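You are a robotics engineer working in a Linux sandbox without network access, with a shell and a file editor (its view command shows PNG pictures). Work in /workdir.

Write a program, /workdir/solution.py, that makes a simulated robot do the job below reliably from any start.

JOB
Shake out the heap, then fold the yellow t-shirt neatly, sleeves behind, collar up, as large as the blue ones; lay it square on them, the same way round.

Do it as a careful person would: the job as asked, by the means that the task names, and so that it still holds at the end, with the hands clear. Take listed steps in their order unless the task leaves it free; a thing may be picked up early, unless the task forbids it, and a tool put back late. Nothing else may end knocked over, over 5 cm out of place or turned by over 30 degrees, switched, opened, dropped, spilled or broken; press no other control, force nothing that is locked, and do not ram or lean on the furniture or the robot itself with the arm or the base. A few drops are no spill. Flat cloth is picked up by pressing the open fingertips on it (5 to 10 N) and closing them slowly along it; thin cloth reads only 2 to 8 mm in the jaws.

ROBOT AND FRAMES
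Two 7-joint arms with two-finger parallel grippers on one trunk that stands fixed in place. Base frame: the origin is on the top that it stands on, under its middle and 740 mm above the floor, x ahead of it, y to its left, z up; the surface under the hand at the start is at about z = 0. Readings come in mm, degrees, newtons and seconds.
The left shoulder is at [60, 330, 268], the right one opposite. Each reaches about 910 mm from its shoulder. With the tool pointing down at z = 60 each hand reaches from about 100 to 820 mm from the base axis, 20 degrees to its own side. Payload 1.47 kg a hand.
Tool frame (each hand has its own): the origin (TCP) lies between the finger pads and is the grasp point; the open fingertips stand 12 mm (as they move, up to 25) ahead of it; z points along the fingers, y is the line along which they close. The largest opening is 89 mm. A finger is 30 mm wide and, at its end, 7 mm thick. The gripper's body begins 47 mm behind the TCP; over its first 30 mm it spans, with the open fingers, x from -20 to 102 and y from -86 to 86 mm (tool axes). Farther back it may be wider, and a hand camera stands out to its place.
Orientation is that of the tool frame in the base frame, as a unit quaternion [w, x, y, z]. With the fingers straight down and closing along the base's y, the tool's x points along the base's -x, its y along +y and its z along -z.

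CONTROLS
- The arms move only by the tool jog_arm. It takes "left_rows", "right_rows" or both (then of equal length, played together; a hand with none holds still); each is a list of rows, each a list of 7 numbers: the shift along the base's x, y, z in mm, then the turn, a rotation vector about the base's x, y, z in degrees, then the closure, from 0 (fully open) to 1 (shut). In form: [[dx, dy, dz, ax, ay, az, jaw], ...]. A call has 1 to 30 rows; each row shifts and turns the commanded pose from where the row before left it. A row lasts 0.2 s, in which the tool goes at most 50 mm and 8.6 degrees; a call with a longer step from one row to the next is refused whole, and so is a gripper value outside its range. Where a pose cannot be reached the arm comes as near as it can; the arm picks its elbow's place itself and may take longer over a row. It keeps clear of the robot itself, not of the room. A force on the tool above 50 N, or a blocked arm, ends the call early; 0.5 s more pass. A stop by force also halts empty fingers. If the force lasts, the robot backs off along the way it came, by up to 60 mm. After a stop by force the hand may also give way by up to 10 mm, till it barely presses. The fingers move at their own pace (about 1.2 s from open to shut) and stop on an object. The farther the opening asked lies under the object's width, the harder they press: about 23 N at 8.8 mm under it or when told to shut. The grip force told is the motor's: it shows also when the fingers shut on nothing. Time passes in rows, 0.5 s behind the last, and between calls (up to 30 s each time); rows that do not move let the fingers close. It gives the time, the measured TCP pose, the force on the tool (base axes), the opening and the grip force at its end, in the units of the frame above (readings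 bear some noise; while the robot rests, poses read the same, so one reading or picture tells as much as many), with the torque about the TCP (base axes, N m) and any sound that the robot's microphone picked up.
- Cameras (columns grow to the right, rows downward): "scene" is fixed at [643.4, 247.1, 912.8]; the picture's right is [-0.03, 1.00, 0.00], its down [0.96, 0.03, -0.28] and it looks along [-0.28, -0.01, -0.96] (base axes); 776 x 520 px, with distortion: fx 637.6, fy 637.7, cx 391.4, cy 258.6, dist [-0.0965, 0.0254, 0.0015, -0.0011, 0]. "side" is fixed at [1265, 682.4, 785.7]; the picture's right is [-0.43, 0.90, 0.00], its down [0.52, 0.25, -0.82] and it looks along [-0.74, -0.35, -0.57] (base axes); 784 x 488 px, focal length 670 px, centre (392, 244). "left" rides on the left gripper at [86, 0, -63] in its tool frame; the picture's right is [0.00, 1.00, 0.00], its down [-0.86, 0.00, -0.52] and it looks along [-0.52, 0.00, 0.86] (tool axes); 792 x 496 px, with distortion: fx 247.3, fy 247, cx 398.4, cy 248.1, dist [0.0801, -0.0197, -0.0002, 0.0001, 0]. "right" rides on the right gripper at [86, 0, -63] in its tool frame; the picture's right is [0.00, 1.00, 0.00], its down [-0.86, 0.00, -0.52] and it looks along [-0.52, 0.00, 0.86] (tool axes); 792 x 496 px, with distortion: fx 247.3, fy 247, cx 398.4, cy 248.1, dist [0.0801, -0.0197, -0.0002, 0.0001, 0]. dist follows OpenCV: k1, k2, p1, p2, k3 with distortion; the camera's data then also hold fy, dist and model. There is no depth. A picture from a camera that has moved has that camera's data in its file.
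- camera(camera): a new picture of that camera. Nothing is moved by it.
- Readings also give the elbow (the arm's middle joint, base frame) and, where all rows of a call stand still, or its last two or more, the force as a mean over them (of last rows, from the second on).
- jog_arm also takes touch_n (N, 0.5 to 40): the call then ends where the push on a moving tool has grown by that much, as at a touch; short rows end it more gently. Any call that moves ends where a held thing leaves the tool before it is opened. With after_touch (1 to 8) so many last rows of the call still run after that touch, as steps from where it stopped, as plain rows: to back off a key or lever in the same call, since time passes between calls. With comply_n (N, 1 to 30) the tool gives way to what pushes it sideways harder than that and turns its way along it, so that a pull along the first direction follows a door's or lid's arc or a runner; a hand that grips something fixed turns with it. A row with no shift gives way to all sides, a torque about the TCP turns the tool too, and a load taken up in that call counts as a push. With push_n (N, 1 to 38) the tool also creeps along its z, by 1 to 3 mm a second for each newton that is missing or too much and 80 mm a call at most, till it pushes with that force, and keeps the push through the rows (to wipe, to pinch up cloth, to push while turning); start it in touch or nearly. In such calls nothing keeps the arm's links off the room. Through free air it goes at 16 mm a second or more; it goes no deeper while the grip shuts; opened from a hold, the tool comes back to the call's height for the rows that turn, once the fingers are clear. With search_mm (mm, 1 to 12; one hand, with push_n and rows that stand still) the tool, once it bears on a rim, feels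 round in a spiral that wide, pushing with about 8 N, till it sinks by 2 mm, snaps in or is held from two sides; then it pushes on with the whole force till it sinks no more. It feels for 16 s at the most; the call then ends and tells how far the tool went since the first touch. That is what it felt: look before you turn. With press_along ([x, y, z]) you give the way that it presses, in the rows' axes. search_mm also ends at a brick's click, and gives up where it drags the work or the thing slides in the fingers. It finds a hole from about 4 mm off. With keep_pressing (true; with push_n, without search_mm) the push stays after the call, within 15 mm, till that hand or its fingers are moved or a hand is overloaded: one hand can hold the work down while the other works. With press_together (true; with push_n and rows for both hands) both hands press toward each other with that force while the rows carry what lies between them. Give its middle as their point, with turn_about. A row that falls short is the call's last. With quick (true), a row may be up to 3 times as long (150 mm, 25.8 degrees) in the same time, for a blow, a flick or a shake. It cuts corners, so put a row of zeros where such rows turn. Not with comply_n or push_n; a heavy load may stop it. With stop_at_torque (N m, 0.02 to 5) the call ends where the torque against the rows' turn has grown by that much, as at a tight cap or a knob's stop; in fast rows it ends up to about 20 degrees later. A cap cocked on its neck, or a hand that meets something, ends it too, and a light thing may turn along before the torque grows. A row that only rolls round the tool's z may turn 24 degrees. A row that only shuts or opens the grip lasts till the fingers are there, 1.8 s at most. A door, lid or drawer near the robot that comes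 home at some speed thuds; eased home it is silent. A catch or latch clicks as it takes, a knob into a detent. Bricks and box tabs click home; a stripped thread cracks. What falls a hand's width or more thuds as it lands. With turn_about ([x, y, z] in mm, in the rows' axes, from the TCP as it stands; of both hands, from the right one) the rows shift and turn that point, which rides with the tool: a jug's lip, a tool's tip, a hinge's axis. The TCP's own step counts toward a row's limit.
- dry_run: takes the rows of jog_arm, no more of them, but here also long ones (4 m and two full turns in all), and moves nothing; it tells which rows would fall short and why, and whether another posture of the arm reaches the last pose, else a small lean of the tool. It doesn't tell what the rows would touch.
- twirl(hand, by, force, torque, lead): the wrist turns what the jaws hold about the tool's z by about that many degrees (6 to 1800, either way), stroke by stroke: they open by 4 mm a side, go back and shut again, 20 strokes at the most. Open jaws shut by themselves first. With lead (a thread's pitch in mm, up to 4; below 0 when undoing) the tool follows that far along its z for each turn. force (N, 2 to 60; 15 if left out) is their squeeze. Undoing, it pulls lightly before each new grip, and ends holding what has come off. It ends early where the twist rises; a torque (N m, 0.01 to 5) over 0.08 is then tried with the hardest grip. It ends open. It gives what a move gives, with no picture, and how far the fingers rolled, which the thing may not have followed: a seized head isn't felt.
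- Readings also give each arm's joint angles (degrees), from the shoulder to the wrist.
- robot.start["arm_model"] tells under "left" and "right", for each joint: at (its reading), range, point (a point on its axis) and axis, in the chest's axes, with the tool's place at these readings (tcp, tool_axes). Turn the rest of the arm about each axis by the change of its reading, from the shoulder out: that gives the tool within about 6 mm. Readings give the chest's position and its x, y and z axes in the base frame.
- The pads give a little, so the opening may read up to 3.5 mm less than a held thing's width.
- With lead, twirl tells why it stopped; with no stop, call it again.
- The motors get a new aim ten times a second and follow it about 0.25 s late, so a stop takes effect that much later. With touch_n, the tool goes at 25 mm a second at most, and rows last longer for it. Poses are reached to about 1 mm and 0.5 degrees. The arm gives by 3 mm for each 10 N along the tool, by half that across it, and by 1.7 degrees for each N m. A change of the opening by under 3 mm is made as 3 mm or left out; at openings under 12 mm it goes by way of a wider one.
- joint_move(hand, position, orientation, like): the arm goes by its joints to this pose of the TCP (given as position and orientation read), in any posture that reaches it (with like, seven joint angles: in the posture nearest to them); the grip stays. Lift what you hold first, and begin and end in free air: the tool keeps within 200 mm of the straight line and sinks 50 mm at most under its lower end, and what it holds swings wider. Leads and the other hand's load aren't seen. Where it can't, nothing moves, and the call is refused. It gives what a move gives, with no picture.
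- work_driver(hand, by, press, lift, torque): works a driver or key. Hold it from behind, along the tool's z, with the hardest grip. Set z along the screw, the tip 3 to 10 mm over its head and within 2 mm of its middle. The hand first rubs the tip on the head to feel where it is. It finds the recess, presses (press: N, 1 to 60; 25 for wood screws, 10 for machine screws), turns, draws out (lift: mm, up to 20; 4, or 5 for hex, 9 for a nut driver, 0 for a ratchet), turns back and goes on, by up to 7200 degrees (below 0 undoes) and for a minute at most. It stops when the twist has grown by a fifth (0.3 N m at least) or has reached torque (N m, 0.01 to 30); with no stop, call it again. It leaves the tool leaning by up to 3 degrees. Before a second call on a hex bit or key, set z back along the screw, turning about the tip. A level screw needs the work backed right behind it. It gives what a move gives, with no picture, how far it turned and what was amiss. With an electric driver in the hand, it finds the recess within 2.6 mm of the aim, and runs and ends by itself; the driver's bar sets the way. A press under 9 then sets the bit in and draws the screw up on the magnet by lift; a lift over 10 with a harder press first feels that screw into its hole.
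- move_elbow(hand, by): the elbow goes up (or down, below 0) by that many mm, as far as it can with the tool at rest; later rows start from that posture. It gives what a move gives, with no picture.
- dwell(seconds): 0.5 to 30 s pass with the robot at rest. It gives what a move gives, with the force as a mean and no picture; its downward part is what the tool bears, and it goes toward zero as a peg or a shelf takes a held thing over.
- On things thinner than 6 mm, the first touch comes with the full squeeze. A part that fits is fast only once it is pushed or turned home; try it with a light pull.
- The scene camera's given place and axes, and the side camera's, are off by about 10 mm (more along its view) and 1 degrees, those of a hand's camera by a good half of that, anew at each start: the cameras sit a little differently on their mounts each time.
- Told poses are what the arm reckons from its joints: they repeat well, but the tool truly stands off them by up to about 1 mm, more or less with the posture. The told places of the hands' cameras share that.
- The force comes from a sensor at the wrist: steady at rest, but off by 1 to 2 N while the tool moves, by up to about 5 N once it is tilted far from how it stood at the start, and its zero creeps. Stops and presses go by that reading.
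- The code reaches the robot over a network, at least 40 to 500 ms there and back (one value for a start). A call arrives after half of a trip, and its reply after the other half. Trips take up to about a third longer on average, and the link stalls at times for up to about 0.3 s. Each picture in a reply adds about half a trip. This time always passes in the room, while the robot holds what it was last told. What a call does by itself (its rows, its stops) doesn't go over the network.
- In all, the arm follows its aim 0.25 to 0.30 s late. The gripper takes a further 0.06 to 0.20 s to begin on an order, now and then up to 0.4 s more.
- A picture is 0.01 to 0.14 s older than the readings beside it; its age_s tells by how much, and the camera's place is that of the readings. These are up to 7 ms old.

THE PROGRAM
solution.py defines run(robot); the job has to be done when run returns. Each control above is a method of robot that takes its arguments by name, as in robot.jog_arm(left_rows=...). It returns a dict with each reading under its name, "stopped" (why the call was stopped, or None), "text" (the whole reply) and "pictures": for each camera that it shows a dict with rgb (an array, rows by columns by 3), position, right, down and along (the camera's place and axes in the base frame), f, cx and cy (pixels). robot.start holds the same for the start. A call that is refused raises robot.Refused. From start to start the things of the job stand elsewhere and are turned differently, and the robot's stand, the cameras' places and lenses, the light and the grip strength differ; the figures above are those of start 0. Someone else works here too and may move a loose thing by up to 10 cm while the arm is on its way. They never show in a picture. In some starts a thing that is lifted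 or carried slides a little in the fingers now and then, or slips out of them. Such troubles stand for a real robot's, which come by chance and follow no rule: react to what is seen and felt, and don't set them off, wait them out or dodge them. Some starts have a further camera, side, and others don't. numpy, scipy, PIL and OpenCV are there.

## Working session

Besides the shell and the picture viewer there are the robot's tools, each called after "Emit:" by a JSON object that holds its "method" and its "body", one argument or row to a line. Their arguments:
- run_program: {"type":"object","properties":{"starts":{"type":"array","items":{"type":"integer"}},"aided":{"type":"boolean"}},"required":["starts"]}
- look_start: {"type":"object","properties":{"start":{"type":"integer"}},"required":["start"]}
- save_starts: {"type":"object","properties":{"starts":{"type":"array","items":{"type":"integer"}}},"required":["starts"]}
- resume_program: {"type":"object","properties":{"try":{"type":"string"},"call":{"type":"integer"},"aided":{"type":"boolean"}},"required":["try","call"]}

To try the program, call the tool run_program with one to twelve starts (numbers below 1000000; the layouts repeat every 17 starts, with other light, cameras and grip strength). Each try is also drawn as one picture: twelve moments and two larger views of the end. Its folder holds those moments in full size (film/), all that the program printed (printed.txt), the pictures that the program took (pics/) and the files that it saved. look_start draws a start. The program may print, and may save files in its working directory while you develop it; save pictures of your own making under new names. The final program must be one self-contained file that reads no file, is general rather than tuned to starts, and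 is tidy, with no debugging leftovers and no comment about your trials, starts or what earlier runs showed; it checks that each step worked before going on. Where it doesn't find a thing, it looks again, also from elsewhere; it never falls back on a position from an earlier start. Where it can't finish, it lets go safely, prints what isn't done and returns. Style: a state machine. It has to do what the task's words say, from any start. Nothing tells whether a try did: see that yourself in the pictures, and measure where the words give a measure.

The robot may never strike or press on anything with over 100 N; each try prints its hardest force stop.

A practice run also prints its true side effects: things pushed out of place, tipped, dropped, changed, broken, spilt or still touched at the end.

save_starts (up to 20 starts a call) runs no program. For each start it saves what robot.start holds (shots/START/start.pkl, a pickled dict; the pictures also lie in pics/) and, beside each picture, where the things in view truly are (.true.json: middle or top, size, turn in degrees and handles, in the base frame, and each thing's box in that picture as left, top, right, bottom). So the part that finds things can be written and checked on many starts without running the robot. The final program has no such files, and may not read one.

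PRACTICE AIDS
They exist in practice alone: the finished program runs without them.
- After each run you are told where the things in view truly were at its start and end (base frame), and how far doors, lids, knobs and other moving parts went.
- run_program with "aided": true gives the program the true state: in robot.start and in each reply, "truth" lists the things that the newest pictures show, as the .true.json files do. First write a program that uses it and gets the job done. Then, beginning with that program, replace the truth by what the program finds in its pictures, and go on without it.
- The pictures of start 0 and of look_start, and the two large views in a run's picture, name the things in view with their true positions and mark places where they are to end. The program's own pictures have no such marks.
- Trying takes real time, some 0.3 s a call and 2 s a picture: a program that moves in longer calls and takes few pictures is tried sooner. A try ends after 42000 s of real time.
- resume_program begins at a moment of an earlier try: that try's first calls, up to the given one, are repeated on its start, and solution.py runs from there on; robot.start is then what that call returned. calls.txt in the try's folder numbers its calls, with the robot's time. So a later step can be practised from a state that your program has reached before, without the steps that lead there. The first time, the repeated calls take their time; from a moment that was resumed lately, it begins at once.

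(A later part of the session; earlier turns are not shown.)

```bash
cd /workdir; wc -l src/*.py; cat src/i_job.py
```

```text
   182 src/a_geom.py
   454 src/b_arm.py
   157 src/c_body.py
   340 src/d_sight.py
   415 src/e_moves.py
   526 src/f_plans.py
   216 src/g_eyes.py
   137 src/h_holds.py
   237 src/i_job.py
   155 src/z_weights.py
  2819 total


# ---------------------------------------------------------------- the job

MOST_HANDLINGS, MOST_STEPS = 40, 150
ON_PILE = 16.5          # how far an edge of the folded shirt may end from the pile's
NEAR_ENOUGH = 23.0      # and how far where the arms can do no better
WIDENING = 14.0         # the folded shirt grows so much wider on its way to the pile
ALL_LAYERS = 2.2        # the least that the jaws read on both layers of an edge


class State(Enum):
    FIND_PILE = "finding the pile of blue shirts"
    INSPECT = "seeing how the yellow shirt lies"
    SHAKE_OUT = "shaking the shirt out"
    FOLD_SIDE = "folding a side in"
    CHECK_SIDES = "checking the folded sides"
    FOLD_HALF = "folding the shirt in half"
    CHECK_PACKET = "checking the folded shirt"
    CARRY = "bringing the folded shirt onto the pile"
    DONE = "done"


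# Where the job goes on after a trouble; a state that is not named here is tried again.
AFTER_TROUBLE = {State.SHAKE_OUT: State.INSPECT, State.FOLD_SIDE: State.CHECK_SIDES,
                 State.FOLD_HALF: State.CHECK_SIDES, State.CARRY: State.CHECK_PACKET}


class Job:
    """The state machine. Each state's method gives the next state; each handling is followed by a look."""

    def __init__(self, robot):
        self.body = Body(robot)
        views = [View(picture) for camera, picture in robot.start["pictures"].items() if camera != "side"]
        self.room = find_room(views, np.array([self.body.spheres(hand) for hand in HANDS]))
        self.handler = Handler(self.body, self.room)
        self.eyes, self.shaker = Eyes(self.handler), Shaker(self.handler)
        self.handlings, self.just_missed = 0, False
        self.planned_for = self.folder = self.carrier = self.spots = None
        self.expected = self.outline = self.spread = None                   # where the shirt should be; what was seen
        self.frame = self.folds = self.side = self.tries = None             # folds and tries are kept for each side
        self.packet, self.moves = None, 0

    def run(self):
        state = State.FIND_PILE
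        try:
            for _ in range(MOST_STEPS):
                print(state.value)
                if state is State.DONE:
                    return
                state = self.step(state)
            raise Unfinished("too many steps have failed")
        except Unfinished as reason:
            self.let_go_safely()
            print(f"Not done: the yellow shirt does not lie folded on the pile. Stopped while {state.value}: {reason}.")

    def step(self, state):
        try:
            return getattr(self, state.name.lower())()
        except NoWay as trouble:
            if self.folds is not None and not self.moves:
                self.spots.shun(self.frame)
            return State.INSPECT if state is State.SHAKE_OUT else self.start_over(trouble)
        except (Trouble, self.body.robot.Refused, ValueError, IndexError) as trouble:
            self.report(trouble)
            self.let_go_safely()
            return AFTER_TROUBLE.get(state, state)

    # ---- what the states share

    def report(self, trouble):
        print(f"  {trouble}")

    def let_go_safely(self):
        for _ in range(3):
            with contextlib.suppress(Trouble, self.body.robot.Refused):
                return self.handler.let_go_anywhere()

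    def start_over(self, reason):
        self.report(reason)
        if self.folds is not None and any(self.tries.values()):
            self.spread, self.shaker.hem = Spread(self.outline, 0), None
        self.folds = None
        return State.SHAKE_OUT

    def plan_ahead(self):
        """Work out the spots for folding, anew if the pile has moved."""
        if self.planned_for is None or norm(self.planned_for.corners() - self.room.pile.corners()).max() > 25:
            self.planned_for = self.room.pile
            self.spots = Spots(self.handler, self.folder, self.carrier)

    def see(self, height):
        self.outline = self.eyes.shirt(self.expected, height)
        self.expected = self.outline.points

    def take(self, course, keys, least=ALL_LAYERS):
        """Go to the course's grips, correct so many of its keys by a look from there, and pinch the cloth."""
        if self.handlings >= MOST_HANDLINGS:
            raise Unfinished(f"the shirt has been handled {MOST_HANDLINGS} times")
        self.handler.approach(course)
        shifts = {hand: self.eyes.aim(hand, grip, self.outline) for hand, grip in course.grips.items()}
        course.correct(shifts, keys)
        self.handlings += 1
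        self.handler.pinch(course)
        held = self.handler.holding() if self.just_missed else self.handler.holding(least)
        empty = [grip.middle for hand, grip in course.grips.items() if hand not in held]
        self.just_missed, self.shaker.missed = bool(empty), self.shaker.missed + empty if empty else []
        if empty:
            raise Trouble("the jaws have not caught the cloth")

    def lay_down(self, course, speed, lifted=False):
        """What has been lifted stops swinging before it is set down."""
        stages = np.arange(2, course.count - 2)
        for part in (stages[:-4], stages[-4:]) if lifted else (stages,):
            self.handler.carry(course, part, speed, homeward=lifted and part[0] == 2)
        self.handler.let_go(course)

    # ---- the states

    def find_pile(self):
        self.expected = self.eyes.search(yellowness, 5000, "the yellow shirt")
        self.eyes.find_pile()
        self.folder, self.carrier = Folder(self.handler, self.room.pile.size), Carrier(self.handler, self.room.pile.size)
        return State.INSPECT

    def inspect(self):
        self.folds = None
        self.see(4)
        self.spread = spread = Spread(self.outline, 1 + 0.04 * len(self.shaker.used))
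        if spread.open:
            spread.face = self.eyes.face(self.outline, spread.frame, self.shaker.hem[1] if self.shaker.hem else 0)
        if self.shaker.used and self.room.pile.outside(self.outline.rim).min() < 110:
            self.eyes.follow_pile()
        self.plan_ahead()
        if not (self.shaker.used and spread.flat and spread.face > 0):
            return State.SHAKE_OUT
        self.spots.rehearse(spread.frame)
        self.frame, self.folds, self.tries, self.moves = spread.frame, {}, {1: 0, -1: 0}, 0
        return self.next_fold()

    def shake_out(self):
        choice, laying, course = self.shaker.plan(self.outline, self.spread, self.spots)
        self.take(course, 2 * self.spread.open, 1.0)
        self.shaker.taken(choice, self.spread.area)
        for stages, speeds in (((1.18, 2), (130, 300)), ((3, 4), 420)):
            self.handler.move(course, stages, speeds)
            self.handler.check_course(course, stages[-1])
        self.expected = laying.footprint()
        stages = {6: 300, 7: 300, 8: 300, 9: 300}.items()
        if not choice.straight or not self.spread.open:
            if len(course.hands) == 2:
                self.handler.stretch(course, 5)
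            stages = [(5, 240), *[(5.45, 600), (5, 600)] * 2, *stages]
        self.handler.move(course, *zip(*stages))
        self.handler.let_go(course)
        self.shaker.laid(choice, laying, course.grips)
        return State.INSPECT

    def next_fold(self):
        """Choose the next fold from the outline: a side that sticks out, else the one in half."""
        width = self.folder.width
        for side in [*self.folds, *(side for side in (1, -1) if side not in self.folds)]:
            outs = side_profile(self.outline, self.frame, side)[1]
            line = self.folds.get(side, width - self.folds.get(-side, width / 2))
            edge = min(np.percentile(outs, 45), line + 20)
            if side in self.folds and np.sort(outs[3:-3])[2] < line - 32:
                return self.start_over("a side is folded in too far")
            if (outs < edge + 16).all():
                self.folds[side] = edge
                continue
            if self.tries[side] >= 5:
                return self.start_over("a side does not stay folded")
            self.side, self.folds[side] = side, line
            return State.FOLD_SIDE
        right, left = self.folds[1], self.folds[-1]
        if not -14 < right + left - width < 24 or abs(right - left) > 46:
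            return self.start_over("the sides are not folded evenly to the pile's width")
        return State.FOLD_HALF

    def fold_side(self):
        courses = self.folder.side(self.outline, self.frame, self.side, self.folds[self.side], len(self.folds) == 2)
        course = courses[self.tries[self.side] % len(courses)]
        self.take(course, course.count)
        self.tries[self.side] += 1
        self.expected = self.frame.at(pattern(self.folds))
        self.lay_down(course, 200)
        return State.CHECK_SIDES

    def check_sides(self):
        self.see(6)
        moved = Frame(self.outline.centre - 0.52 * LENGTH * self.frame.up, self.frame.angle)
        points = pattern(self.folds)
        points = points[(points[:, 0] * self.side < 70) & (np.abs(points[:, 0]) < HEM[0] + 5)]
        self.frame = frame = fit_pattern(self.outline, points, [self.frame, moved])
        ends = frame.at([(out, up) for out in (-54, 0, 54) for up in (0, NAPE[1] + abs(out) / 5)])
        if np.abs(self.outline.inside(ends)).max() > 30:
            return State.INSPECT
        return self.next_fold()

    def fold_half(self):
        course, self.packet = self.folder.half(self.outline, self.frame)
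        self.take(course, course.count)
        self.expected = ring(self.packet.origin, 190)
        self.lay_down(course, 240)
        return State.CHECK_PACKET

    def check_packet(self):
        views = self.eyes.follow_pile()
        near = norm(self.packet.origin - self.room.pile.origin) < 130
        self.outline, views = self.eyes.packet(self.packet.origin, views if near else None)
        self.packet, self.expected = packet_box(self.outline, self.packet.angle), self.outline.points
        misfit, size = self.carrier.misfit(self.packet), self.room.pile.size - (0 if self.moves else WIDENING, 0)
        flaws = packet_flaws(self.outline, views[:2], self.packet, size, self.room.ground(self.packet.origin) + PACKET_HEIGHT)
        draped = self.moves and norm(self.packet.origin - self.room.pile.origin) > 28
        if max(flaws.values()) > (2.5 if draped else 1 + 0.01 * self.handlings):
            self.plan_ahead()
            return self.start_over(f"the folded shirt is not neat: {max(flaws, key=flaws.get)}")
        if misfit < ON_PILE + min(self.moves, 5):
            return State.DONE
        return State.CARRY if self.moves < 8 else self.start_over("the folded shirt does not come to lie on the pile")

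    def carry(self):
        try:
            move = self.carrier.plan(self.outline, self.packet)
        except NoWay:
            if self.carrier.misfit(self.packet) < NEAR_ENOUGH:
                return State.DONE
            raise
        self.moves += 1
        self.take(move.course, 3)
        self.lay_down(move.course, 260 if move.lifted else 150, move.lifted)
        self.packet = move.goal
        return State.CHECK_PACKET


def run(robot):
    Job(robot).run()
```

```bash
cd /workdir; cat src/h_holds.py; cat dev/hooks.py; cat dev/mkinline.py
```

```text
# ---------------------------------------------------------------- choosing how to take up the crumpled shirt

ANYWHERE = 0.1          # the worth of a hold at any part that is no corner
HEAP_DEPTH = 17.0       # how far inside the edge of crumpled cloth the middle of the jaws is set


def landmarks(outline):
    """For each point of the rim, how likely a hem corner, a sleeve tip and a shoulder lies just inside it.
    A small network that was taught on simulated crumpled shirts passes what each point sees along the rim."""
    weights = iter(np.sinh(np.frombuffer(base64.b85decode("".join(WEIGHTS.split())), np.int8) / 24) / 20)

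    def take(rows, columns=40):
        return np.fromiter(weights, float, rows * columns).reshape(rows, columns)

    def layer(values, columns=40):
        return values @ take(values.shape[1], columns) + take(1, columns)

    state = np.maximum(layer(outline.features()), 0)
    for stride in (1, 3, 9, 20, 2, 6):
        taps = [np.roll(state, -stride * step, 0) for step in range(-2, 3)] + [state.mean(0)]
        state = state + np.maximum(layer(sum(tap * gain for tap, gain in zip(taps, take(6)))), 0)
    return dict(zip("HSA", 1 / (1 + np.exp(-layer(state, 3).T))))


class Choice:
    """Grips to take the shirt up by, the hold that they are hoped to give, and how sure that is.
    The span between the hands is that of the hold, unless the cloth between the grips lies straight.
    With the face of the shirt known, the first grip is at its side 1."""

    def __init__(self, hold, grips, sureness, worth, straight=False, face=0):
        self.hold, self.grips, self.sureness, self.worth, self.straight, self.face = hold, grips, sureness, worth, straight, face
        self.span = norm(grips[0].held - grips[1].held) if straight else hold.span

    def keeping_side(self, grips):
        """At which side the left hand must end for the back to come up; 0 if that is not known."""
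        return self.face if grips.get("left") is self.grips[0] else -self.face

    def face_after(self, laying, grips):
        return self.keeping_side(grips) * laying.side


class Shaker:
    """Plans the handlings that bring the shirt from a heap to lying flat with its back up."""

    def __init__(self, handler):
        self.handler, self.room = handler, handler.room
        self.used = []          # the holds so far, and the area that the shirt covered before each
        self.missed = []        # where the jaws have found no cloth since then
        self.hem = None         # the frame and the face of the shirt, if it was last laid down by its hem for sure

    def freshness(self, hold, spread):
        """A hold counts for less each time that it has lately failed to spread the shirt."""
        areas = [area for _, area in self.used[1:]] + [spread.area]
        alike = (HOLDS["HH"], SWAP) if hold is SWAP else (hold,)
        vain = sum(last in alike and after < 1.1 * before for (last, before), after in list(zip(self.used, areas))[-4:])
        return 1 if spread.flat else (0.75 if spread.open or self.hem else 0.55) ** vain

    def usable(self, middles):
        usable = self.handler.footing(middles) > 22
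        for place in self.missed:
            usable &= norm((middles - place)[..., :2]) > 20
        return usable & (np.minimum(*(reach.cost(middles) for reach in self.handler.reach.values())) < 25)

    def choices(self, outline, spread):
        hem = (spread.frame, spread.face) if spread.open else self.hem
        found = self.hem_choices(outline, *hem) if hem else []
        hem_found, middles, peaks = bool(found), outline.rim + HEAP_DEPTH * outline.inward, []
        usable = self.usable(middles) & (outline.inside(middles + HEAP_DEPTH * outline.inward) > 3)
        for part, chances in landmarks(outline).items():
            chances = (chances + norm(outline.rim - outline.centre) / 1e4) * usable * self.handler.rng.uniform(0.9, 1, len(chances))
            for _ in range(3):
                best = chances.argmax()
                if chances[best]:
                    edge = outline.rim[best] + (self.room.ground(middles[best]) + 6) * UP
                    peaks.append((part, min(chances[best], 0.99), Grip(edge, -outline.inward[best], HEAP_DEPTH, 30)))
                chances = chances * (norm(middles - middles[best]) > 70)
        found += [Choice(ONE_HAND, [grip], chance, ANYWHERE + (ONE_HAND.worth - ANYWHERE) * chance) for _, chance, grip in peaks]
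        for (part, a, first), (partner, b, second) in itertools.combinations(peaks, 2):
            hold = HOLDS["".join(sorted(part + partner))]
            if 170 < norm(first.middle - second.middle) < hold.span + 60 and not (hem_found and hold is HOLDS["HH"]):
                found.append(Choice(hold, [first, second], a * b, hold.worth * a * b + 1.8 * ANYWHERE * (a + b - 2 * a * b)))
        return found

    def hem_choices(self, outline, frame, face):
        """The choices of the hem corners, if they show where the frame has them."""
        ways = {side: heading(frame.angle + 180 + DIAGONAL * side) for side in (1, -1)}
        tips = [outline.tip(frame.at((side * HEM[0], 0)), way) for side, way in ways.items()]
        grips = [Grip(tip + (self.room.ground(tip) + 3) * UP, way, 12) for tip, way in zip(tips, ways.values())]
        corners = frame.local(np.array(tips))
        if np.abs(np.abs(corners) - HEM).max() > 75 or not self.usable(np.array([grip.middle for grip in grips])).all():
            return []
        straight = norm(tips[0] - tips[1]) > 2 * HEM[0] - 18
        return [Choice(hold, grips, 1, 1.2 * hold.worth, straight, face) for hold in (HOLDS["HH"], SWAP)[:1 + abs(face)]]

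    def taken(self, choice, area):
        """Keep in mind how the shirt, which covered so much, has been taken up."""
        self.used.append((choice.hold, area))
        self.hem = None

    def laid(self, choice, laying, grips):
        if choice.sureness == 1:
            self.hem = laying.spot, choice.face_after(laying, grips)

    def plan(self, outline, spread, spots):
        """The best choice, laying and course. A laying that may be the last is checked for the folds that follow."""
        for _ in range(3):
            choice, laying, course = self.best(outline, spread, spots)
            last = choice.sureness == 1 and choice.hold is not SWAP and choice.face_after(laying, course.grips) >= 0
            if not last or spots.bears_out(laying.spot):
                break
        return choice, laying, course

    def best(self, outline, spread, spots):
        """The choice, laying and course that promise to get the shirt flat soonest."""
        handler, plans = self.handler, []
        ways = [(0.4 * cost - 3 * HANDLING * choice.worth * self.freshness(choice.hold, spread), choice, grips)
                for choice in self.choices(outline, spread) for cost, grips in handler.hands_for(choice.grips)]
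        ways.sort(key=by_cost)
        for first in range(0, min(len(ways), 24), 6):
            for cost, choice, grips in ways[first:first + 6]:
                liking = spots.liking(choice.hold, choice.sureness, choice.keeping_side(grips))
                plans += [(cost + 0.4 * lay + rank, choice, grips, laying)
                          for rank, (lay, laying) in enumerate(spots.layings(grips, choice.hold, liking))]
            plans.sort(key=by_cost)
            best = None
            for cost, choice, grips, laying in plans[:12]:
                if best and cost > best[0]:
                    break
                course = handler.plan(grips, functools.partial(laying.keys, handler.bases, grips, choice.span))
                if course and (not best or cost + max(course.strain - 3, 0) < best[0]):
                    best = cost + max(course.strain - 3, 0), choice, laying, course
            if best:
                return best[1:]
            del plans[:12]
        raise NoWay("the arms cannot take the shirt up")
"""the program with logging and chart pictures"""
import sys; sys.path.insert(0,'/workdir/dev')
import lib,traceback
from lib import *
from aid import Logged,chart_picture
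QUIET=False; import os; lib.MOST_HANDLINGS=int(os.environ.get("MOST",40))
R1=lambda v:np.round(np.asarray(v,float)).astype(int).tolist()
def timed(cls,name,show):
    f=getattr(cls,name)
    def g(s,*a,**k):
        t=time.process_time()
        try: r=f(s,*a,**k)
        except Trouble as e: print('  %s FAILED %s %.0fs'%(name.upper(),e,time.process_time()-t),flush=True); raise
        text=show(s,r,*a,**k)
        if text: print('  %s %s %.0fs'%(name.upper(),text,time.process_time()-t),flush=True)
        return r
    setattr(cls,name,g)
def brief(c): return 'strain %.1f cost %.0f '%(c.strain,c.cost)+' '.join('%s%s>%s lean %d'%(h[0],R1(c.poses(1)[h][0]),R1(c.poses(c.count-3)[h][0]),np.degrees(np.arccos(-c.poses(1)[h][1][2,2]))) for h in c.hands)
timed(Spots,'rehearse',lambda s,r,f:'%s %d folding %.1f'%(R1(f.origin[:2]),f.angle%360,s.folding[s.nearness(f).argmax()]))
timed(Eyes,'aim',lambda s,r,h,*a:'%s %s'%(h,r[:2]))
timed(Handler,'pinch',lambda s,r,c:' '.join('%s w%.1f z%.0f'%(h[0],s.body.width(h),s.body.pose(h)[0][2]) for h in c.hands))
timed(Handler,'stretch',lambda s,r,c,k:'span %.0f'%norm(s.body.pose('left')[0]-s.body.pose('right')[0]))
neck=lib.find_neckline
def spy_neck(views,frame,top,height):
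    r=neck(views,frame,top,height); print('  NECK top %.0f contrast %.3f'%(top,r)); return r
lib.find_neckline=spy_neck
timed(Handler,'room_for',lambda s,r,h,w:'%s %s of %s'%(h,R1(r),R1(w)) if abs(w[2])>1 else '')
go_on=Course.go_on
def spy_go_on(c,key,postures):
    at=int(np.argmin(np.abs(c.stages-key))); dq={h[0]:R1(np.degrees(postures[h]-c.postures[h][at])) for h in c.hands}; before=c.strain; r=go_on(c,key,postures)
    if c.strain>5 or max(np.abs(d).max() for d in dq.values())>14:
        print('  GO_ON key %d strain %.1f (planned %.1f) dq'%(key,c.strain,before),dq,{h[0]:R1(np.degrees(postures[h])) for h in c.hands},flush=True)
        if c.strain>10: pickle.dump(c,open('course%d.pkl'%(time.time()%1e5),'wb'))
    return r
Course.go_on=spy_go_on
class Watch(Job):
    def __init__(s,robot):
        super().__init__(robot); s.k=0; s.robot=robot; s.t0=time.time(); print('room',bearing(s.room.axes[0]).round(),round(s.room.end),round(s.room.wall))
    def report(s,trouble):
        print('  TROUBLE',repr(trouble),flush=True)
        if isinstance(trouble,(ValueError,IndexError)): traceback.print_exc(file=sys.stdout)
    def save(s,tag,lines=(),marks=(),half=330,centre=None):
        c=Chart(s.outline.centre if centre is None else centre,half,[v for v,_ in s.outline.grid.layers],s.room,s.outline.grid.height,s.outline.grid.overhang,half/220); im=chart_picture(c,s.outline,marks); n=len(im)-1
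        px=lambda p:(n-c.index(p)[...,::-1]).round().astype('i4')
        for l in lines:
            if len(l)==4: cv2.polylines(im,[px(l)],True,(255,255,0),1)
            else:
                for p in px(l): cv2.circle(im,tuple(map(int,p)),1,(255,255,0),-1)
        s.k+=1; cv2.putText(im,f'{s.k} {tag}',(4,16),0,.55,(255,255,255),2); cv2.imwrite(f'c{s.k:02d}.jpg',im)
        pickle.dump((tag,s.outline.grid.origin,s.outline.grid.step,np.packbits(s.outline.mask),s.outline.mask.shape,getattr(s.robot,'yellow',None),getattr(s.robot,'n',0)),open('seen.pkl','ab'))
    def cross(s):
        t=getattr(s.robot,'yellow',None)
        if not t or 'own_corners' not in t: return 0
        H1,H2,S1,S2=np.array(t['own_corners']); return np.cross(H1-H2,np.array(t['neck'])-H2)[2]/1000
    def truth(s):
        t=getattr(s.robot,'yellow',None)
        return 'TRUE open %s top %s cross %.0f'%(t.get('lies_open'),t.get('top_z'),s.cross()) if t else ''
    def find_pile(s):
        r=super().find_pile(); p=s.room.pile; print('  PILE',p.origin,round(p.angle,1),p.size,getattr(s.robot,'blue','')); return r
    def plan_ahead(s):
        p=s.spread
        if s.folds is None: print('  SEE %d area %.0f open %d flat %d face %d'%(s.k+1,s.outline.area,p.open,p.flat,p.face),np.array(getattr(p,'flaws',[])),p.frame and (R1(p.frame.origin[:2]),round(p.frame.angle%360)),s.truth(),'clock %.0f'%(time.time()-s.t0),flush=True)
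        super().plan_ahead()
    def shake_out(s):
        plan=s.shaker.plan
        def spy(*a):
            t=time.process_time(); r=choice,laying,c=plan(*a); name=([k for k,v in HOLDS.items() if v is choice.hold]+['swap' if choice.hold is SWAP else 'one'])[0]
            print('  HOLD',name,'sure %.2f'%choice.sureness,'straight'*bool(choice.straight),'spot',R1(laying.spot.origin[:2]),round(laying.spot.angle),'side',laying.side,'keep',choice.keeping_side(c.grips),'lift',laying.lift,brief(c),'%.0fs'%(time.process_time()-t),flush=True)
            s.save(name+' face%d'%s.spread.face,[s.spread.frame.at(pattern())] if s.spread.frame else [],[(h[0],g.middle) for h,g in c.grips.items()]); return r
        s.shaker.plan=spy
        try: return super().shake_out()
        finally: s.shaker.plan=plan
    def take(s,course,*a):
        if s.folds is not None: print('  TAKE',course.count,'keys',brief(course),flush=True)
        super().take(course,*a)
    def next_fold(s):
        before=dict(s.folds); r=super().next_fold(); print('  FOLDS',{k:round(v) for k,v in (s.folds or before).items()},r.name,R1(s.frame.origin[:2]),'%.1f'%(s.frame.angle%360),s.truth())
        for side in before: print('    profile',side,*side_profile(s.outline,s.frame,side)[1][::3].astype(int))
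        s.save(r.name,[s.frame.at(pattern(before))]); return r
    def check_packet(s):
        r=super().check_packet(); p=s.room.pile; b=s.packet
        print('  PACKET at',p.local(b.origin),'turn %.1f'%wrap(b.angle-p.angle),'size',b.size,'want',p.size,'misfit %.0f'%s.carrier.misfit(b),{k:round(float(v),2) for k,v in packet_flaws(s.outline,[v for v,_ in s.outline.grid.layers],b,p.size,s.room.ground(b.origin)+PACKET_HEIGHT).items()},'own',b.origin[:2],round(b.angle%360,1),'pile',p.origin[:2],round(p.angle,1),'clock %.0f'%(time.time()-s.t0),flush=True)
        t=getattr(s.robot,'yellow',None)
        if t: print('    TRUE',{k:t.get(k) for k in('centre','size','yaw','top_z','neck','corners')},getattr(s.robot,'blue',''))
        s.save(r.name,[b.corners(),p.corners()],half=220); return r
def run(robot):
    try: Watch(robot if QUIET else Logged(robot)).run()
    except Exception: traceback.print_exc(file=sys.stdout)
"""python dev/mkinline.py CAP -> solution.py: the program with the logging of the dev hooks in the same file"""
import re,sys,subprocess
aid=open('/workdir/dev/aid.py').read(); hooks=open('/workdir/dev/hooks.py').read()
aid=aid[aid.index('class Logged'):]; aid=aid[:aid.index('def true_pile')]+aid[aid.index('def chart_picture'):]
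hooks=hooks[hooks.index('R1=lambda'):hooks.index('def run(robot)')].replace('neck=lib.find_neckline','neck=find_neckline').replace('lib.find_neckline=spy_neck','find_neckline=spy_neck')
tail='''
class Capped(Watch):
    def __init__(s,robot):
        super().__init__(robot); face=s.eyes.face
        def fc(o,frame,e):
            r=face(o,frame,e); print('  FACE',r,'call',robot.n,'frame',frame.origin[:2],round(frame.angle,1)); return r
        s.eyes.face=fc
    def take(s,course,*a):
        if time.time()-s.t0>%s+(0 if s.folds is None else 3000): raise Unfinished('time cap')
        super().take(course,*a)
def run(robot):
    pickle.dump(dict(robot.start),open('start.pkl','wb'))
    try: Capped(Logged(robot)).run()
    except Exception: traceback.print_exc(file=sys.stdout)
'''%sys.argv[1]
open('/tmp/inline.py','w').write('import pickle,sys,time,traceback\nnp.set_printoptions(precision=1,suppress=True,linewidth=160)\n'+aid+hooks+tail)
subprocess.run(['python','/workdir/dev/build.py','-','/tmp/inline.py'])
```

```bash
cd /workdir; cat src/e_moves.py
```

```text
# ---------------------------------------------------------------- moving the hands

TAUT = 3.0                  # the pull at which cloth between the hands is taut
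GIVE = 12.0                 # the hands come this much nearer again once the cloth is taut
HANDLING = 12.0             # the cost of having to take the shirt once more
DEPTH = 11.0                # how far inside an edge the middle of the jaws is set
HOVER = 105.0
SHUT = 6.0                  # the grip force under which the fingers are still on their way
STEEPEST = 54.0             # the most that the tool may lean in a pinch


class Reach:
    """A coarse table of how hard it is for a hand to be at a place, with its best lean."""
    LEVELS = np.array([5, 140, 280, 420, 560, 700])
    LINE = np.arange(-960, 961, 40.0)

    def __init__(self, planner, hand):
        arm = planner.arms[hand]
        self.base = arm.base
        cells = np.stack(np.meshgrid(self.LINE, self.LINE, self.LEVELS, indexing="ij"), -1)
        near = (norm(cells[..., :2]) < 960) & (planner.room.on_table(cells + arm.base) > -330)
        away = cells[near]
        costs = np.full(len(away), 40.0)
        for extra, swivel in ((0, 0), (25, 0), (-25, 0), (0, 0.6), (0, -0.6), (0, 1.1), (0, -1.1)):
            hard = (costs > 2) & (norm(away) < (850 if swivel else 1200))
            low, around = away[hard, 2] < 100, bearing(away[hard])
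            lean = np.minimum(easy_lean(away[hard]) + extra, np.where(low, STEEPEST, 90))
            q, miss = arm.postures(away[hard] + arm.base, tool_down(around, lean, around), swivel)
            strain = planner.strain(hand, q, miss, planner.columns[other(hand)])
            costs[hard] = np.minimum(costs[hard], strain + (lean / np.where(low, 25, 70)) ** 2 + 2 * swivel ** 2)
        self.costs = np.full(near.shape, 40.0)
        self.costs[near] = np.minimum(costs + (np.maximum(240 - norm(away[:, :2]), 0) / 55) ** 2, 40)

    def cost(self, points):
        x, y, z = np.moveaxis(points - self.base, -1, 0)
        index = [(x - self.LINE[0]) / 40, (y - self.LINE[0]) / 40, np.interp(z, self.LEVELS, range(len(self.LEVELS)))]
        return ndi.map_coordinates(self.costs, np.reshape(index, (3, -1)), order=1, mode="nearest").reshape(x.shape)

    def path_cost(self, paths):
        """The worst cost along paths (..., stages, 3); the arm cannot sweep through the pole."""
        away = paths - self.base
        beside, beyond = away @ np.cross(UP, -self.base) > 0, away @ unit(-self.base) > norm(self.base) - 40
        swept = (beside[..., 1:] != beside[..., :-1]) & (beyond[..., 1:] | beyond[..., :-1])
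        return self.cost(paths).max(-1) + 40 * swept.any(-1)

    def bones(self, points):
        """Roughly where the arm is, from the upper arm to the gripper, with its hand at these points."""
        away, shoulder = points - self.base, self.base + 268 * UP
        lean = np.radians(easy_lean(away))[..., None]
        back = np.cos(lean) * UP - np.sin(lean) * unit(away * [1, 1, 0])
        wrist = points + 272 * back
        span = wrist - shoulder
        rise = np.sqrt(np.maximum(345 ** 2 - norm(span) ** 2 / 4, 0))[..., None]
        elbow = shoulder + 0.46 * span + rise * unit(UP - unit(span) * unit(span)[..., 2:])
        return np.stack([(shoulder + elbow) / 2, elbow, (2 * elbow + wrist) / 3, (elbow + 2 * wrist) / 3, wrist,
                         points + 170 * back, points + 70 * back], -2)


class Grip:
    """A grasp of an edge with all its layers: one finger stands on the cloth and stays there,
    the other is set down beside the cloth and sweeps the edge against the first.
    At a thick edge the jaws tilt more and press harder, so that the second finger stays down on the table."""

    def __init__(self, edge, outward, depth=DEPTH, play=15.0, thick=False):
        self.outward, self.opening, self.play = unit(at_height(outward, 0)), 2 * depth + 12, play
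        self.tilt, self.force = (15, 8) if thick else (6, 5)
        self.middle = edge - depth * self.outward
        self.held = self.middle - 0.4 * self.opening * self.outward

    def yaws(self, base):
        """The tool's yaws that close the jaws across the edge, the easier first. A tool that has to lean
        far must close across its lean instead, so that both fingers touch."""
        radial = bearing(self.held - base)
        turn = wrap(2 * (bearing(self.outward) + 90 - radial)) / 2
        allowed = np.interp(easy_lean(self.middle - base), [3, 15, 35], [90, 45, 12])
        if allowed < 90:
            return [radial + np.clip(turn, -allowed, allowed)]
        return [radial + turn, radial + turn - np.copysign(180, turn)]

    def keys(self, yaw, base):
        pitch = min(22 + easy_lean(self.middle - base), STEEPEST)
        lean = -self.tilt * (self.outward @ heading(yaw + 90)) * heading(yaw + 90)
        return [Key(self.middle + UP * HOVER, yaw, (12, pitch + 10, self.play + 10), lean),
                Key(self.middle, yaw, (0, pitch, self.play), lean)]


def lean_apart(keys):
    """Where two hands come close, point their fingers toward each other so that the wrists have room."""
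    for rank, pair in enumerate(zip(*keys.values()) if len(keys) == 2 else ()):
        for key, partner in (pair, pair[::-1]):
            toward = (partner.position - key.position) * [1, 1, 0]
            lean = np.clip((230 - norm(toward)) / 5, 0, 18) * unit(toward)
            key.lean = key.lean + ((lean @ heading(key.yaw)) * heading(key.yaw) if rank == 1 else lean)
    return keys


Lookout = collections.namedtuple("Lookout", "cost hand posture eye seen")


class Handler:
    """Moves the hands about, looks with them, pinches cloth and lets it go."""

    def __init__(self, body, room):
        self.body, self.room = body, room
        self.planner, self.edges = Planner(body.arms, room), TableEdges(room)
        self.rng = self.planner.rng
        self.reach = {hand: Reach(self.planner, hand) for hand in HANDS}
        self.bases = {hand: arm.base for hand, arm in body.arms.items()}
        self.tried = []         # the grips that the hands have set out for since the last pinch

    def free(self, points, over_edge=0.0, over_pile=0.0):
        """How far the points lie from the walls and the robot's feet, and from the table's edges and the pile,
        which they may overlap by so much."""
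        gaps = [norm(points[..., :2] - post[:2]) - post[2] - 12 for post in self.planner.posts[:3]]
        return np.minimum.reduce(gaps + [self.room.from_walls(points), self.room.on_table(points) + over_edge,
                                         self.room.pile.outside(points) + over_pile])

    def footing(self, points, over_edge=0.0):
        """How far the points lie from where the fingers find nothing level and firm to press on."""
        return np.minimum(self.free(points, over_edge, 500), np.abs(self.room.pile.outside(points) - 3) - 17)

    def pair_cost(self, left, right):
        """How hard it is for the two hands to go along these paths (..., stages, 3) without the arms meeting."""
        cost = np.array(self.reach["left"].path_cost(left) + self.reach["right"].path_cost(right))
        near = cost < 40
        left, right = self.reach["left"].bones(left[near]), self.reach["right"].bones(right[near])
        cost[near] += (np.maximum(175 - sphere_gaps(left, 0, right, 0).min((1, 2)), 0) / 20) ** 2
        return cost

    # ---- going about with empty hands

    def steps(self, goals):
        """Joint moves that bring the hands to these postures in turn; where they block each other, one steps aside."""
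        body, planner = self.body, self.planner

        def orders():
            yield list(goals.items())
            yield list(goals.items())[::-1]
            for hand in HANDS * 3:
                busy = np.linspace(body.posture(other(hand)), goals[other(hand)], 9)
                refuge = self.aside(hand, busy, False)
                if refuge is not None:
                    yield [(hand, refuge), (other(hand), goals[other(hand)]), (hand, goals[hand])]
            for hand, last in zip(HANDS * 4, np.repeat(HANDS * 2, 2)):
                yield [*((arm, planner.tucked(arm)) for arm in (hand, other(hand))),
                       *((arm, goals[arm]) for arm in (other(last), last))]

        for order in orders():
            stands = {hand: body.posture(hand) for hand in HANDS}
            steps = []
            for hand, goal in order:
                if np.abs(goal - stands[hand]).max() < 0.02:
                    continue
                others = body.arms[other(hand)].spheres(stands[other(hand)][None])[0]
                clear = planner.clearance(hand, goal[None], others)[0] > 4
                route = planner.route(hand, stands[hand], goal, others, HOVER) if clear else None
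                if route is None:
                    break
                steps += [(hand, posture) for posture in route]
                stands[hand] = goal
            else:
                return steps
        raise Trouble("there is no free way for the arms")

    def travel(self, goals):
        """Bring empty hands to these postures, planning anew where an arm comes out otherwise than asked."""
        goals = {**{hand: self.body.posture(hand) for hand in HANDS}, **goals}
        for _ in range(4):
            for hand, posture in self.steps(goals):
                self.body.swing(hand, posture)
                arrived = posture is goals[hand] or np.array_equal(posture, goals[hand])
                if arrived:
                    goals[hand] = self.body.posture(hand)
                if np.abs(self.body.posture(hand) - posture).max() > 0.2:
                    break
            else:
                return
        raise Trouble("the arms do not take the postures asked")

    def resting(self, hand, count):
        """Postures in which an empty hand may wait, its present one first, and their misses."""
        arm, rng = self.body.arms[hand], self.rng
        around = rng.uniform(-150, 150, count)
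        places = arm.base + heading(around) * rng.uniform(220, 500, (count, 1)) + UP * rng.uniform(180, 310, (count, 1))
        q, miss = arm.postures(places, tool_down(around + rng.uniform(-60, 60, count)), rng.normal(0, 0.3, count))
        miss += 99 * ~arm.plain(q)
        q[0], miss[0] = self.body.posture(hand), 0
        return q, miss

    def aside(self, hand, postures, carrying=True):
        """A posture for an idle hand, clear of the other arm in these postures and of what hangs from it; or None."""
        arm, now = self.body.arms[hand], self.body.posture(hand)
        q, miss = self.resting(hand, 250)
        busy = self.body.arms[other(hand)].spheres(postures)[:, 4:]
        cloth = np.array([at_height(p, z) for p in busy[:, -1] for z in np.arange(0, p[2], 130)])
        centres = arm.spheres(q)[:, 4:]
        gap = sphere_gaps(centres, RADII[4:], busy.reshape(-1, 3), np.tile(RADII[4:], len(busy))).min(1)
        brush = sphere_gaps(centres, RADII[4:], cloth, 0).min(1) if carrying else np.inf
        strain = self.planner.strain(hand, q, miss)
        cost = strain + (np.maximum(70 - gap, 0) / 20) ** 2 + (np.maximum(150 - brush, 0) / 50) ** 2 + self.effort(now, q)
        cost[0] -= 1
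        best = cost.argmin()
        return q[best] if gap[best] > 20 and strain[best] < 10 else None

    @staticmethod
    def effort(start, goals):
        """How far the postures are from the start; swinging the whole arm round counts most, above all past the pole."""
        past_pole = (goals[..., 0] + 0.7 * goals[..., 2] > 1.85) != (start[0] + 0.7 * start[2] > 1.85)
        return 0.5 * np.abs(goals - start).max(-1) + 0.8 * (goals[..., 0] - start[0]) ** 2 + 4 * past_pole

    def lookout(self, hand, points, weights, others, watcher=None, plumb=False):
        """A posture in which the hand's camera sees the most of the points, from as steeply above as can be.
        It is not to hide them from a watcher."""
        arm, count = self.body.arms[hand], 260
        middle = np.average(points, 0, weights + 1e-6)
        size = np.clip(norm(points - middle).max(), 170, 330)
        aside = self.rng.normal(size=(count, 3)) * [130, 130, 0] + (arm.base - middle) * self.rng.uniform(0, 0.7, (count, 1)) ** 2
        eyes = middle + aside * self.rng.uniform(1 - plumb, 1, (count, 1)) ** 3
        eyes[:, 2] = size * self.rng.uniform(1.15, 1.9, count).clip(260 / size, 600 / size) + 60 * plumb
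        level = tool_down(bearing(eyes - arm.base) + self.rng.uniform(-130, 130, count))
        aim = unit(middle + self.rng.normal(size=(count, 3)) * [40, 40, 0] - eyes)
        pivot = np.cross(level @ unit([-0.33, 0, 0.94]), aim)
        frames = spin(unit(pivot) * np.arcsin(norm(pivot))[:, None]) @ level
        places = eyes - frames @ CAMERA_PLACE
        q, miss = arm.postures(places, frames, self.rng.normal(0, 0.3, count))
        miss += 99 * ~arm.plain(q)
        if watcher:
            # The second arm may as well stay where it is, or step aside, if it cannot see more.
            q[:40], miss[:40] = self.resting(hand, 40)
            places[:40], frames[:40] = arm.pose(q[:40])
            eyes = places + frames @ CAMERA_PLACE
        centres = arm.spheres(q)
        local = (points - eyes[:, None]) @ frames @ CAMERA_AXES.T
        seen = (np.abs(local[..., 0]) < 1.35 * local[..., 2]) & (np.abs(local[..., 1]) < 0.9 * local[..., 2])
        seen &= unhidden(eyes, points, own_blinds(centres, places, frames))
        seen &= unhidden(eyes, points, np.r_[POLE_SPHERES, with_radii(others, RADII + 12)])
        steep = np.abs(unit(eyes[:, None] - points)[..., 2])
        strain = self.planner.strain(hand, q, miss, others)
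        cost = (strain + 100 * (strain > 5) + 0.5 * self.effort(self.body.posture(hand), q) + 30 * (places[:, 2] < 175)
                + 12 * (1 - seen * steep ** 1.5) @ weights + plumb * (norm((eyes - middle)[:, :2]) / 12 + 40 * (~seen).mean(1)))
        if watcher:
            cost += 40 * (~unhidden(np.tile(watcher.eye, (count, 1)), points, with_radii(centres, RADII + 20))).mean(1)
        best = cost.argmin()
        return Lookout(cost[best], hand, q[best], eyes[best], seen[best])

    def vantage(self, points, plumb=False):
        """The better lookout of the two hands."""
        weights = np.full(len(points), 1 / len(points))
        return min(self.lookout(hand, points, weights, self.planner.columns[other(hand)], plumb=plumb) for hand in HANDS)

    def view(self, camera):
        """A new picture, with the spheres that may hide things in it."""
        view = self.body.look(camera)
        view.blinds = np.concatenate([POLE_SPHERES] + [
            own_blinds(self.body.spheres(hand), *self.body.pose(hand)) if hand == camera
            else with_radii(self.body.spheres(hand), RADII + 14) for hand in HANDS])
        if camera in HANDS:
            self.edges.add(view)
        return view

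    def survey(self, points, vantage=None):
        """Views of the points from both hands and from the scene camera, the best first.
        Where one hand's vantage is given, the other hand only keeps out of its way."""
        points = points[self.rng.permutation(len(points))[:90]]
        for _ in range(5):
            first = vantage or self.vantage(points)
            weights = np.zeros(len(points)) if vantage else (6 - 5 * first.seen) / (6 - 5 * first.seen).sum()
            others = self.body.arms[first.hand].spheres(first.posture[None])[0]
            second = self.lookout(other(first.hand), points, weights, others, first)
            if second.cost < 100:
                self.travel({second.hand: second.posture, first.hand: first.posture})
                return [self.view(camera) for camera in (first.hand, second.hand, "scene")]
        raise Trouble("the hands find no place to look from")

    # ---- pinching and carrying

    def hands_for(self, grips):
        """Ways to give one grip or two to the hands: the easier first, with its cost."""
        places = np.array([[grip.middle] for grip in grips])
        if len(grips) == 1:
            ways = [(self.reach[hand].path_cost(places[0]), {hand: grips[0]}) for hand in HANDS]
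        else:
            ways = zip(self.pair_cost(places, places[::-1]), (dict(zip(HANDS, grips)), dict(zip(HANDS, grips[::-1]))))
        return sorted((way for way in ways if way[0] < 38 and self.failures(way[1]) < 3), key=by_cost)

    def failures(self, grips):
        return sum(all(hand in grips and norm(grips[hand].middle - grip.middle) < 30 for hand, grip in tried.items())
                   for tried in self.tried)

    def plan(self, grips, design, licence=0):
        """The best course that begins with these grips, or None. The design gives the keys after the pinch
        from a hand's name and its yaw there. The jaws may swing by a licence more than the keys allow."""
        drafts = []
        for yaws in itertools.product(*(grip.yaws(self.bases[hand]) for hand, grip in grips.items())):
            keys = {hand: grips[hand].keys(yaw, self.bases[hand]) + design(hand, yaw) for hand, yaw in zip(grips, yaws)}
            drafts.append(Course(self.planner, lean_apart(keys), licence).draft())
        drafts.sort(key=lambda course: course.cost)
        for done, course in enumerate(drafts[:3], 1):
            if course.polish().strain < 3 * done:
                break
        for course in sorted(drafts, key=lambda course: course.cost):
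            if course.strain < 10 and course.prove():
                course.grips = grips
                self.planner.known[len(course.play)].append(course.settled)
                return course
        return None

    def approach(self, course):
        """Bring the hands to the course's first key, and an idle one out of the way."""
        self.tried.append(course.grips)
        goals = {hand: postures[0] for hand, postures in course.postures.items()}
        if len(goals) == 1:
            hand, = goals
            goals = {other(hand): self.aside(other(hand), course.postures[hand]), **goals}
            if goals[other(hand)] is None:
                raise Trouble("there is no place for the idle arm")
        self.travel(goals)
        self.check_course(course, 0)
        if Rows(self.body, course.hands).along(course, range(1, course.count), 1e5).shortfall() > 12:
            raise Trouble("the robot foresees that its arms would fall short")

    def check_course(self, course, key):
        if not course.go_on(key, {hand: self.body.posture(hand) for hand in course.hands}):
            raise Trouble("the arms cannot go on from the postures they took")

    def pinch(self, course):
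        """Come down to the course's second key, press lightly and shut the jaws."""
        grips, self.tried = course.grips, []
        down, openings = course.poses(1), {hand: grip.opening for hand, grip in grips.items()}
        near = {hand: (place + (sag(frame, openings[hand]) - sag(frame, 8.0)) * UP, frame)
                for hand, (place, frame) in down.items()}
        above = {hand: (place + 25 * UP, frame) for hand, (place, frame) in near.items()}
        Rows(self.body, grips).to(above, 150, openings, 3).to(near, 125).play()
        inward = {hand: frame[:, 1] * (frame[:, 1] @ (grips[hand].held - grips[hand].middle)) * [1, 1, 0]
                  for hand, (_, frame) in down.items()}
        force = min(grip.force for grip in grips.values())
        Rows(self.body, grips).rest(3).by(inward, opening=0.0).play(push_n=force, press_along=[0, 0, -1])
        if min(self.body.now[hand + "_gripper_force"] for hand in grips) < SHUT:
            Rows(self.body, grips).rest(1).play()

    def holding(self, least=1.0):
        """The hands that have at least so much cloth between shut jaws."""
        return [hand for hand in HANDS if self.body.opening[hand] < 1 and self.body.width(hand) > least]

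    def move(self, course, stages, speeds):
        """Go through stages of the course with the cloth."""
        held = self.holding()
        Rows(self.body, course.hands).along(course, stages, speeds).play()
        if self.holding() != held:
            raise Slip("the cloth is no longer in the jaws")

    def carry(self, course, stages, speeds, homeward=False):
        """Move folded cloth. If it slips from one hand, the other lays it down all the same:
        at the course's end or, if homeward, where it was taken. Arms that get stuck take it back too."""
        try:
            self.move(course, stages, speeds)
        except Trouble as trouble:
            if self.holding():
                homeward = homeward or not isinstance(trouble, Slip)
                now = min(np.arange(1, max(stages) + 0.1, 0.25), key=lambda stage: sum(
                    norm(place - self.body.pose(hand)[0]) for hand, (place, _) in course.poses(stage).items()))
                rest = [now, *(range(int(now), 1, -1) if homeward else range(int(now) + 1, course.count - 2))]
                Rows(self.body, course.hands).along(course, rest, 300).play()
                self.let_go(course, *((0.8, 0) if homeward else ()))
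            raise

    def stretch(self, course, key):
        """Move the hands apart to a key's span, or till the cloth is taut, and narrow the rest of the course by as much."""
        wanted, rows = course.poses(key), Rows(self.body, HANDS)
        line = wanted["left"][0] - wanted["right"][0]
        ends = {hand: wanted[hand][0] + unit(line) * side * GIVE / 2 for hand, side in zip(HANDS, (1, -1))}
        rows.by({hand: ends[hand] - self.body.pose(hand)[0] for hand in HANDS}, 50).play(touch_n=TAUT)
        short = norm(line) + GIVE - norm(self.body.pose("left")[0] - self.body.pose("right")[0])
        course.widen(-short)
        self.check_course(course, key)

    def let_go(self, course, *stages):
        """Open a little, stroke the pinched cloth flat on the way to the last key but one, and leave by the last."""
        stroke, leave = (course.poses(stage) for stage in stages or (course.count - 2, course.count - 1))
        gap = max(self.body.width(hand) for hand in course.hands) + 20
        rise = {hand: (sag(frame, gap + 6) - sag(frame, 0) + 0.5) * UP for hand, (_, frame) in stroke.items()}
        (Rows(self.body, course.hands).by(rise, opening=gap, least=2)
         .to({hand: (place + rise[hand], frame) for hand, (place, frame) in stroke.items()}, 120)
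         .to(leave, 250, WIDEST).play())

    def let_go_anywhere(self):
        """After a trouble: lower what hangs from the hands, well inside the table's edges, open them and rise clear."""
        body, held = self.body, self.holding()
        if held and min(body.pose(hand)[0][2] for hand in held) > HOVER + 20:
            for share in (0.3, 0.5, 1, 0):
                places = np.array([body.pose(hand)[0] for hand in held])
                shifts = np.concatenate([np.linspace(0, self.room_for(held, 240 * way), 5) for way in heading(np.arange(0, 360, 30))])
                inside = np.minimum(self.free(places.mean(0) + shifts, 0, 80), 190)
                Rows(body, held).by(shifts[(inside - norm(shifts) / 8).argmax()] + UP).play()
                Rows(body, held).by(self.room_for(held, share * (HOVER - places[:, 2].min()) * UP) + UP).play()
        busy = [hand for hand in HANDS if body.opening[hand] < WIDEST - 5 or body.pose(hand)[0][2] < HOVER - 15]
        if busy:
            Rows(body, busy).by(2 * UP, opening={hand: max(body.opening[hand], 40) for hand in busy}, least=3).play()
            up = {hand: self.room_for([hand], max(HOVER + 20 - body.pose(hand)[0][2], 0) * UP) + UP for hand in busy}
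            Rows(body, busy).by(up, 150).by(2 * UP, opening=WIDEST, least=2).play()

    def room_for(self, hands, shift):
        """As much of a shift of these hands as their arms have room for."""
        arms, q, misses = self.body.arms, {hand: self.body.posture(hand)[None] for hand in HANDS}, {}
        poses, strains = {hand: arms[hand].pose(q[hand]) for hand in hands}, []
        for eighths in range(9):
            for hand, (place, frame) in poses.items():
                q[hand], misses[hand] = arms[hand].follow(q[hand], place + eighths / 8 * shift, frame, 3)
            strains.append(max(self.planner.strain(hand, q[hand], misses[hand], arms[other(hand)].spheres(q[other(hand)])[0])[0]
                               for hand in hands))
            if strains[-1] > max(strains[0] + 2, 12):
                return (eighths - 1) / 8 * shift
        return shift
```

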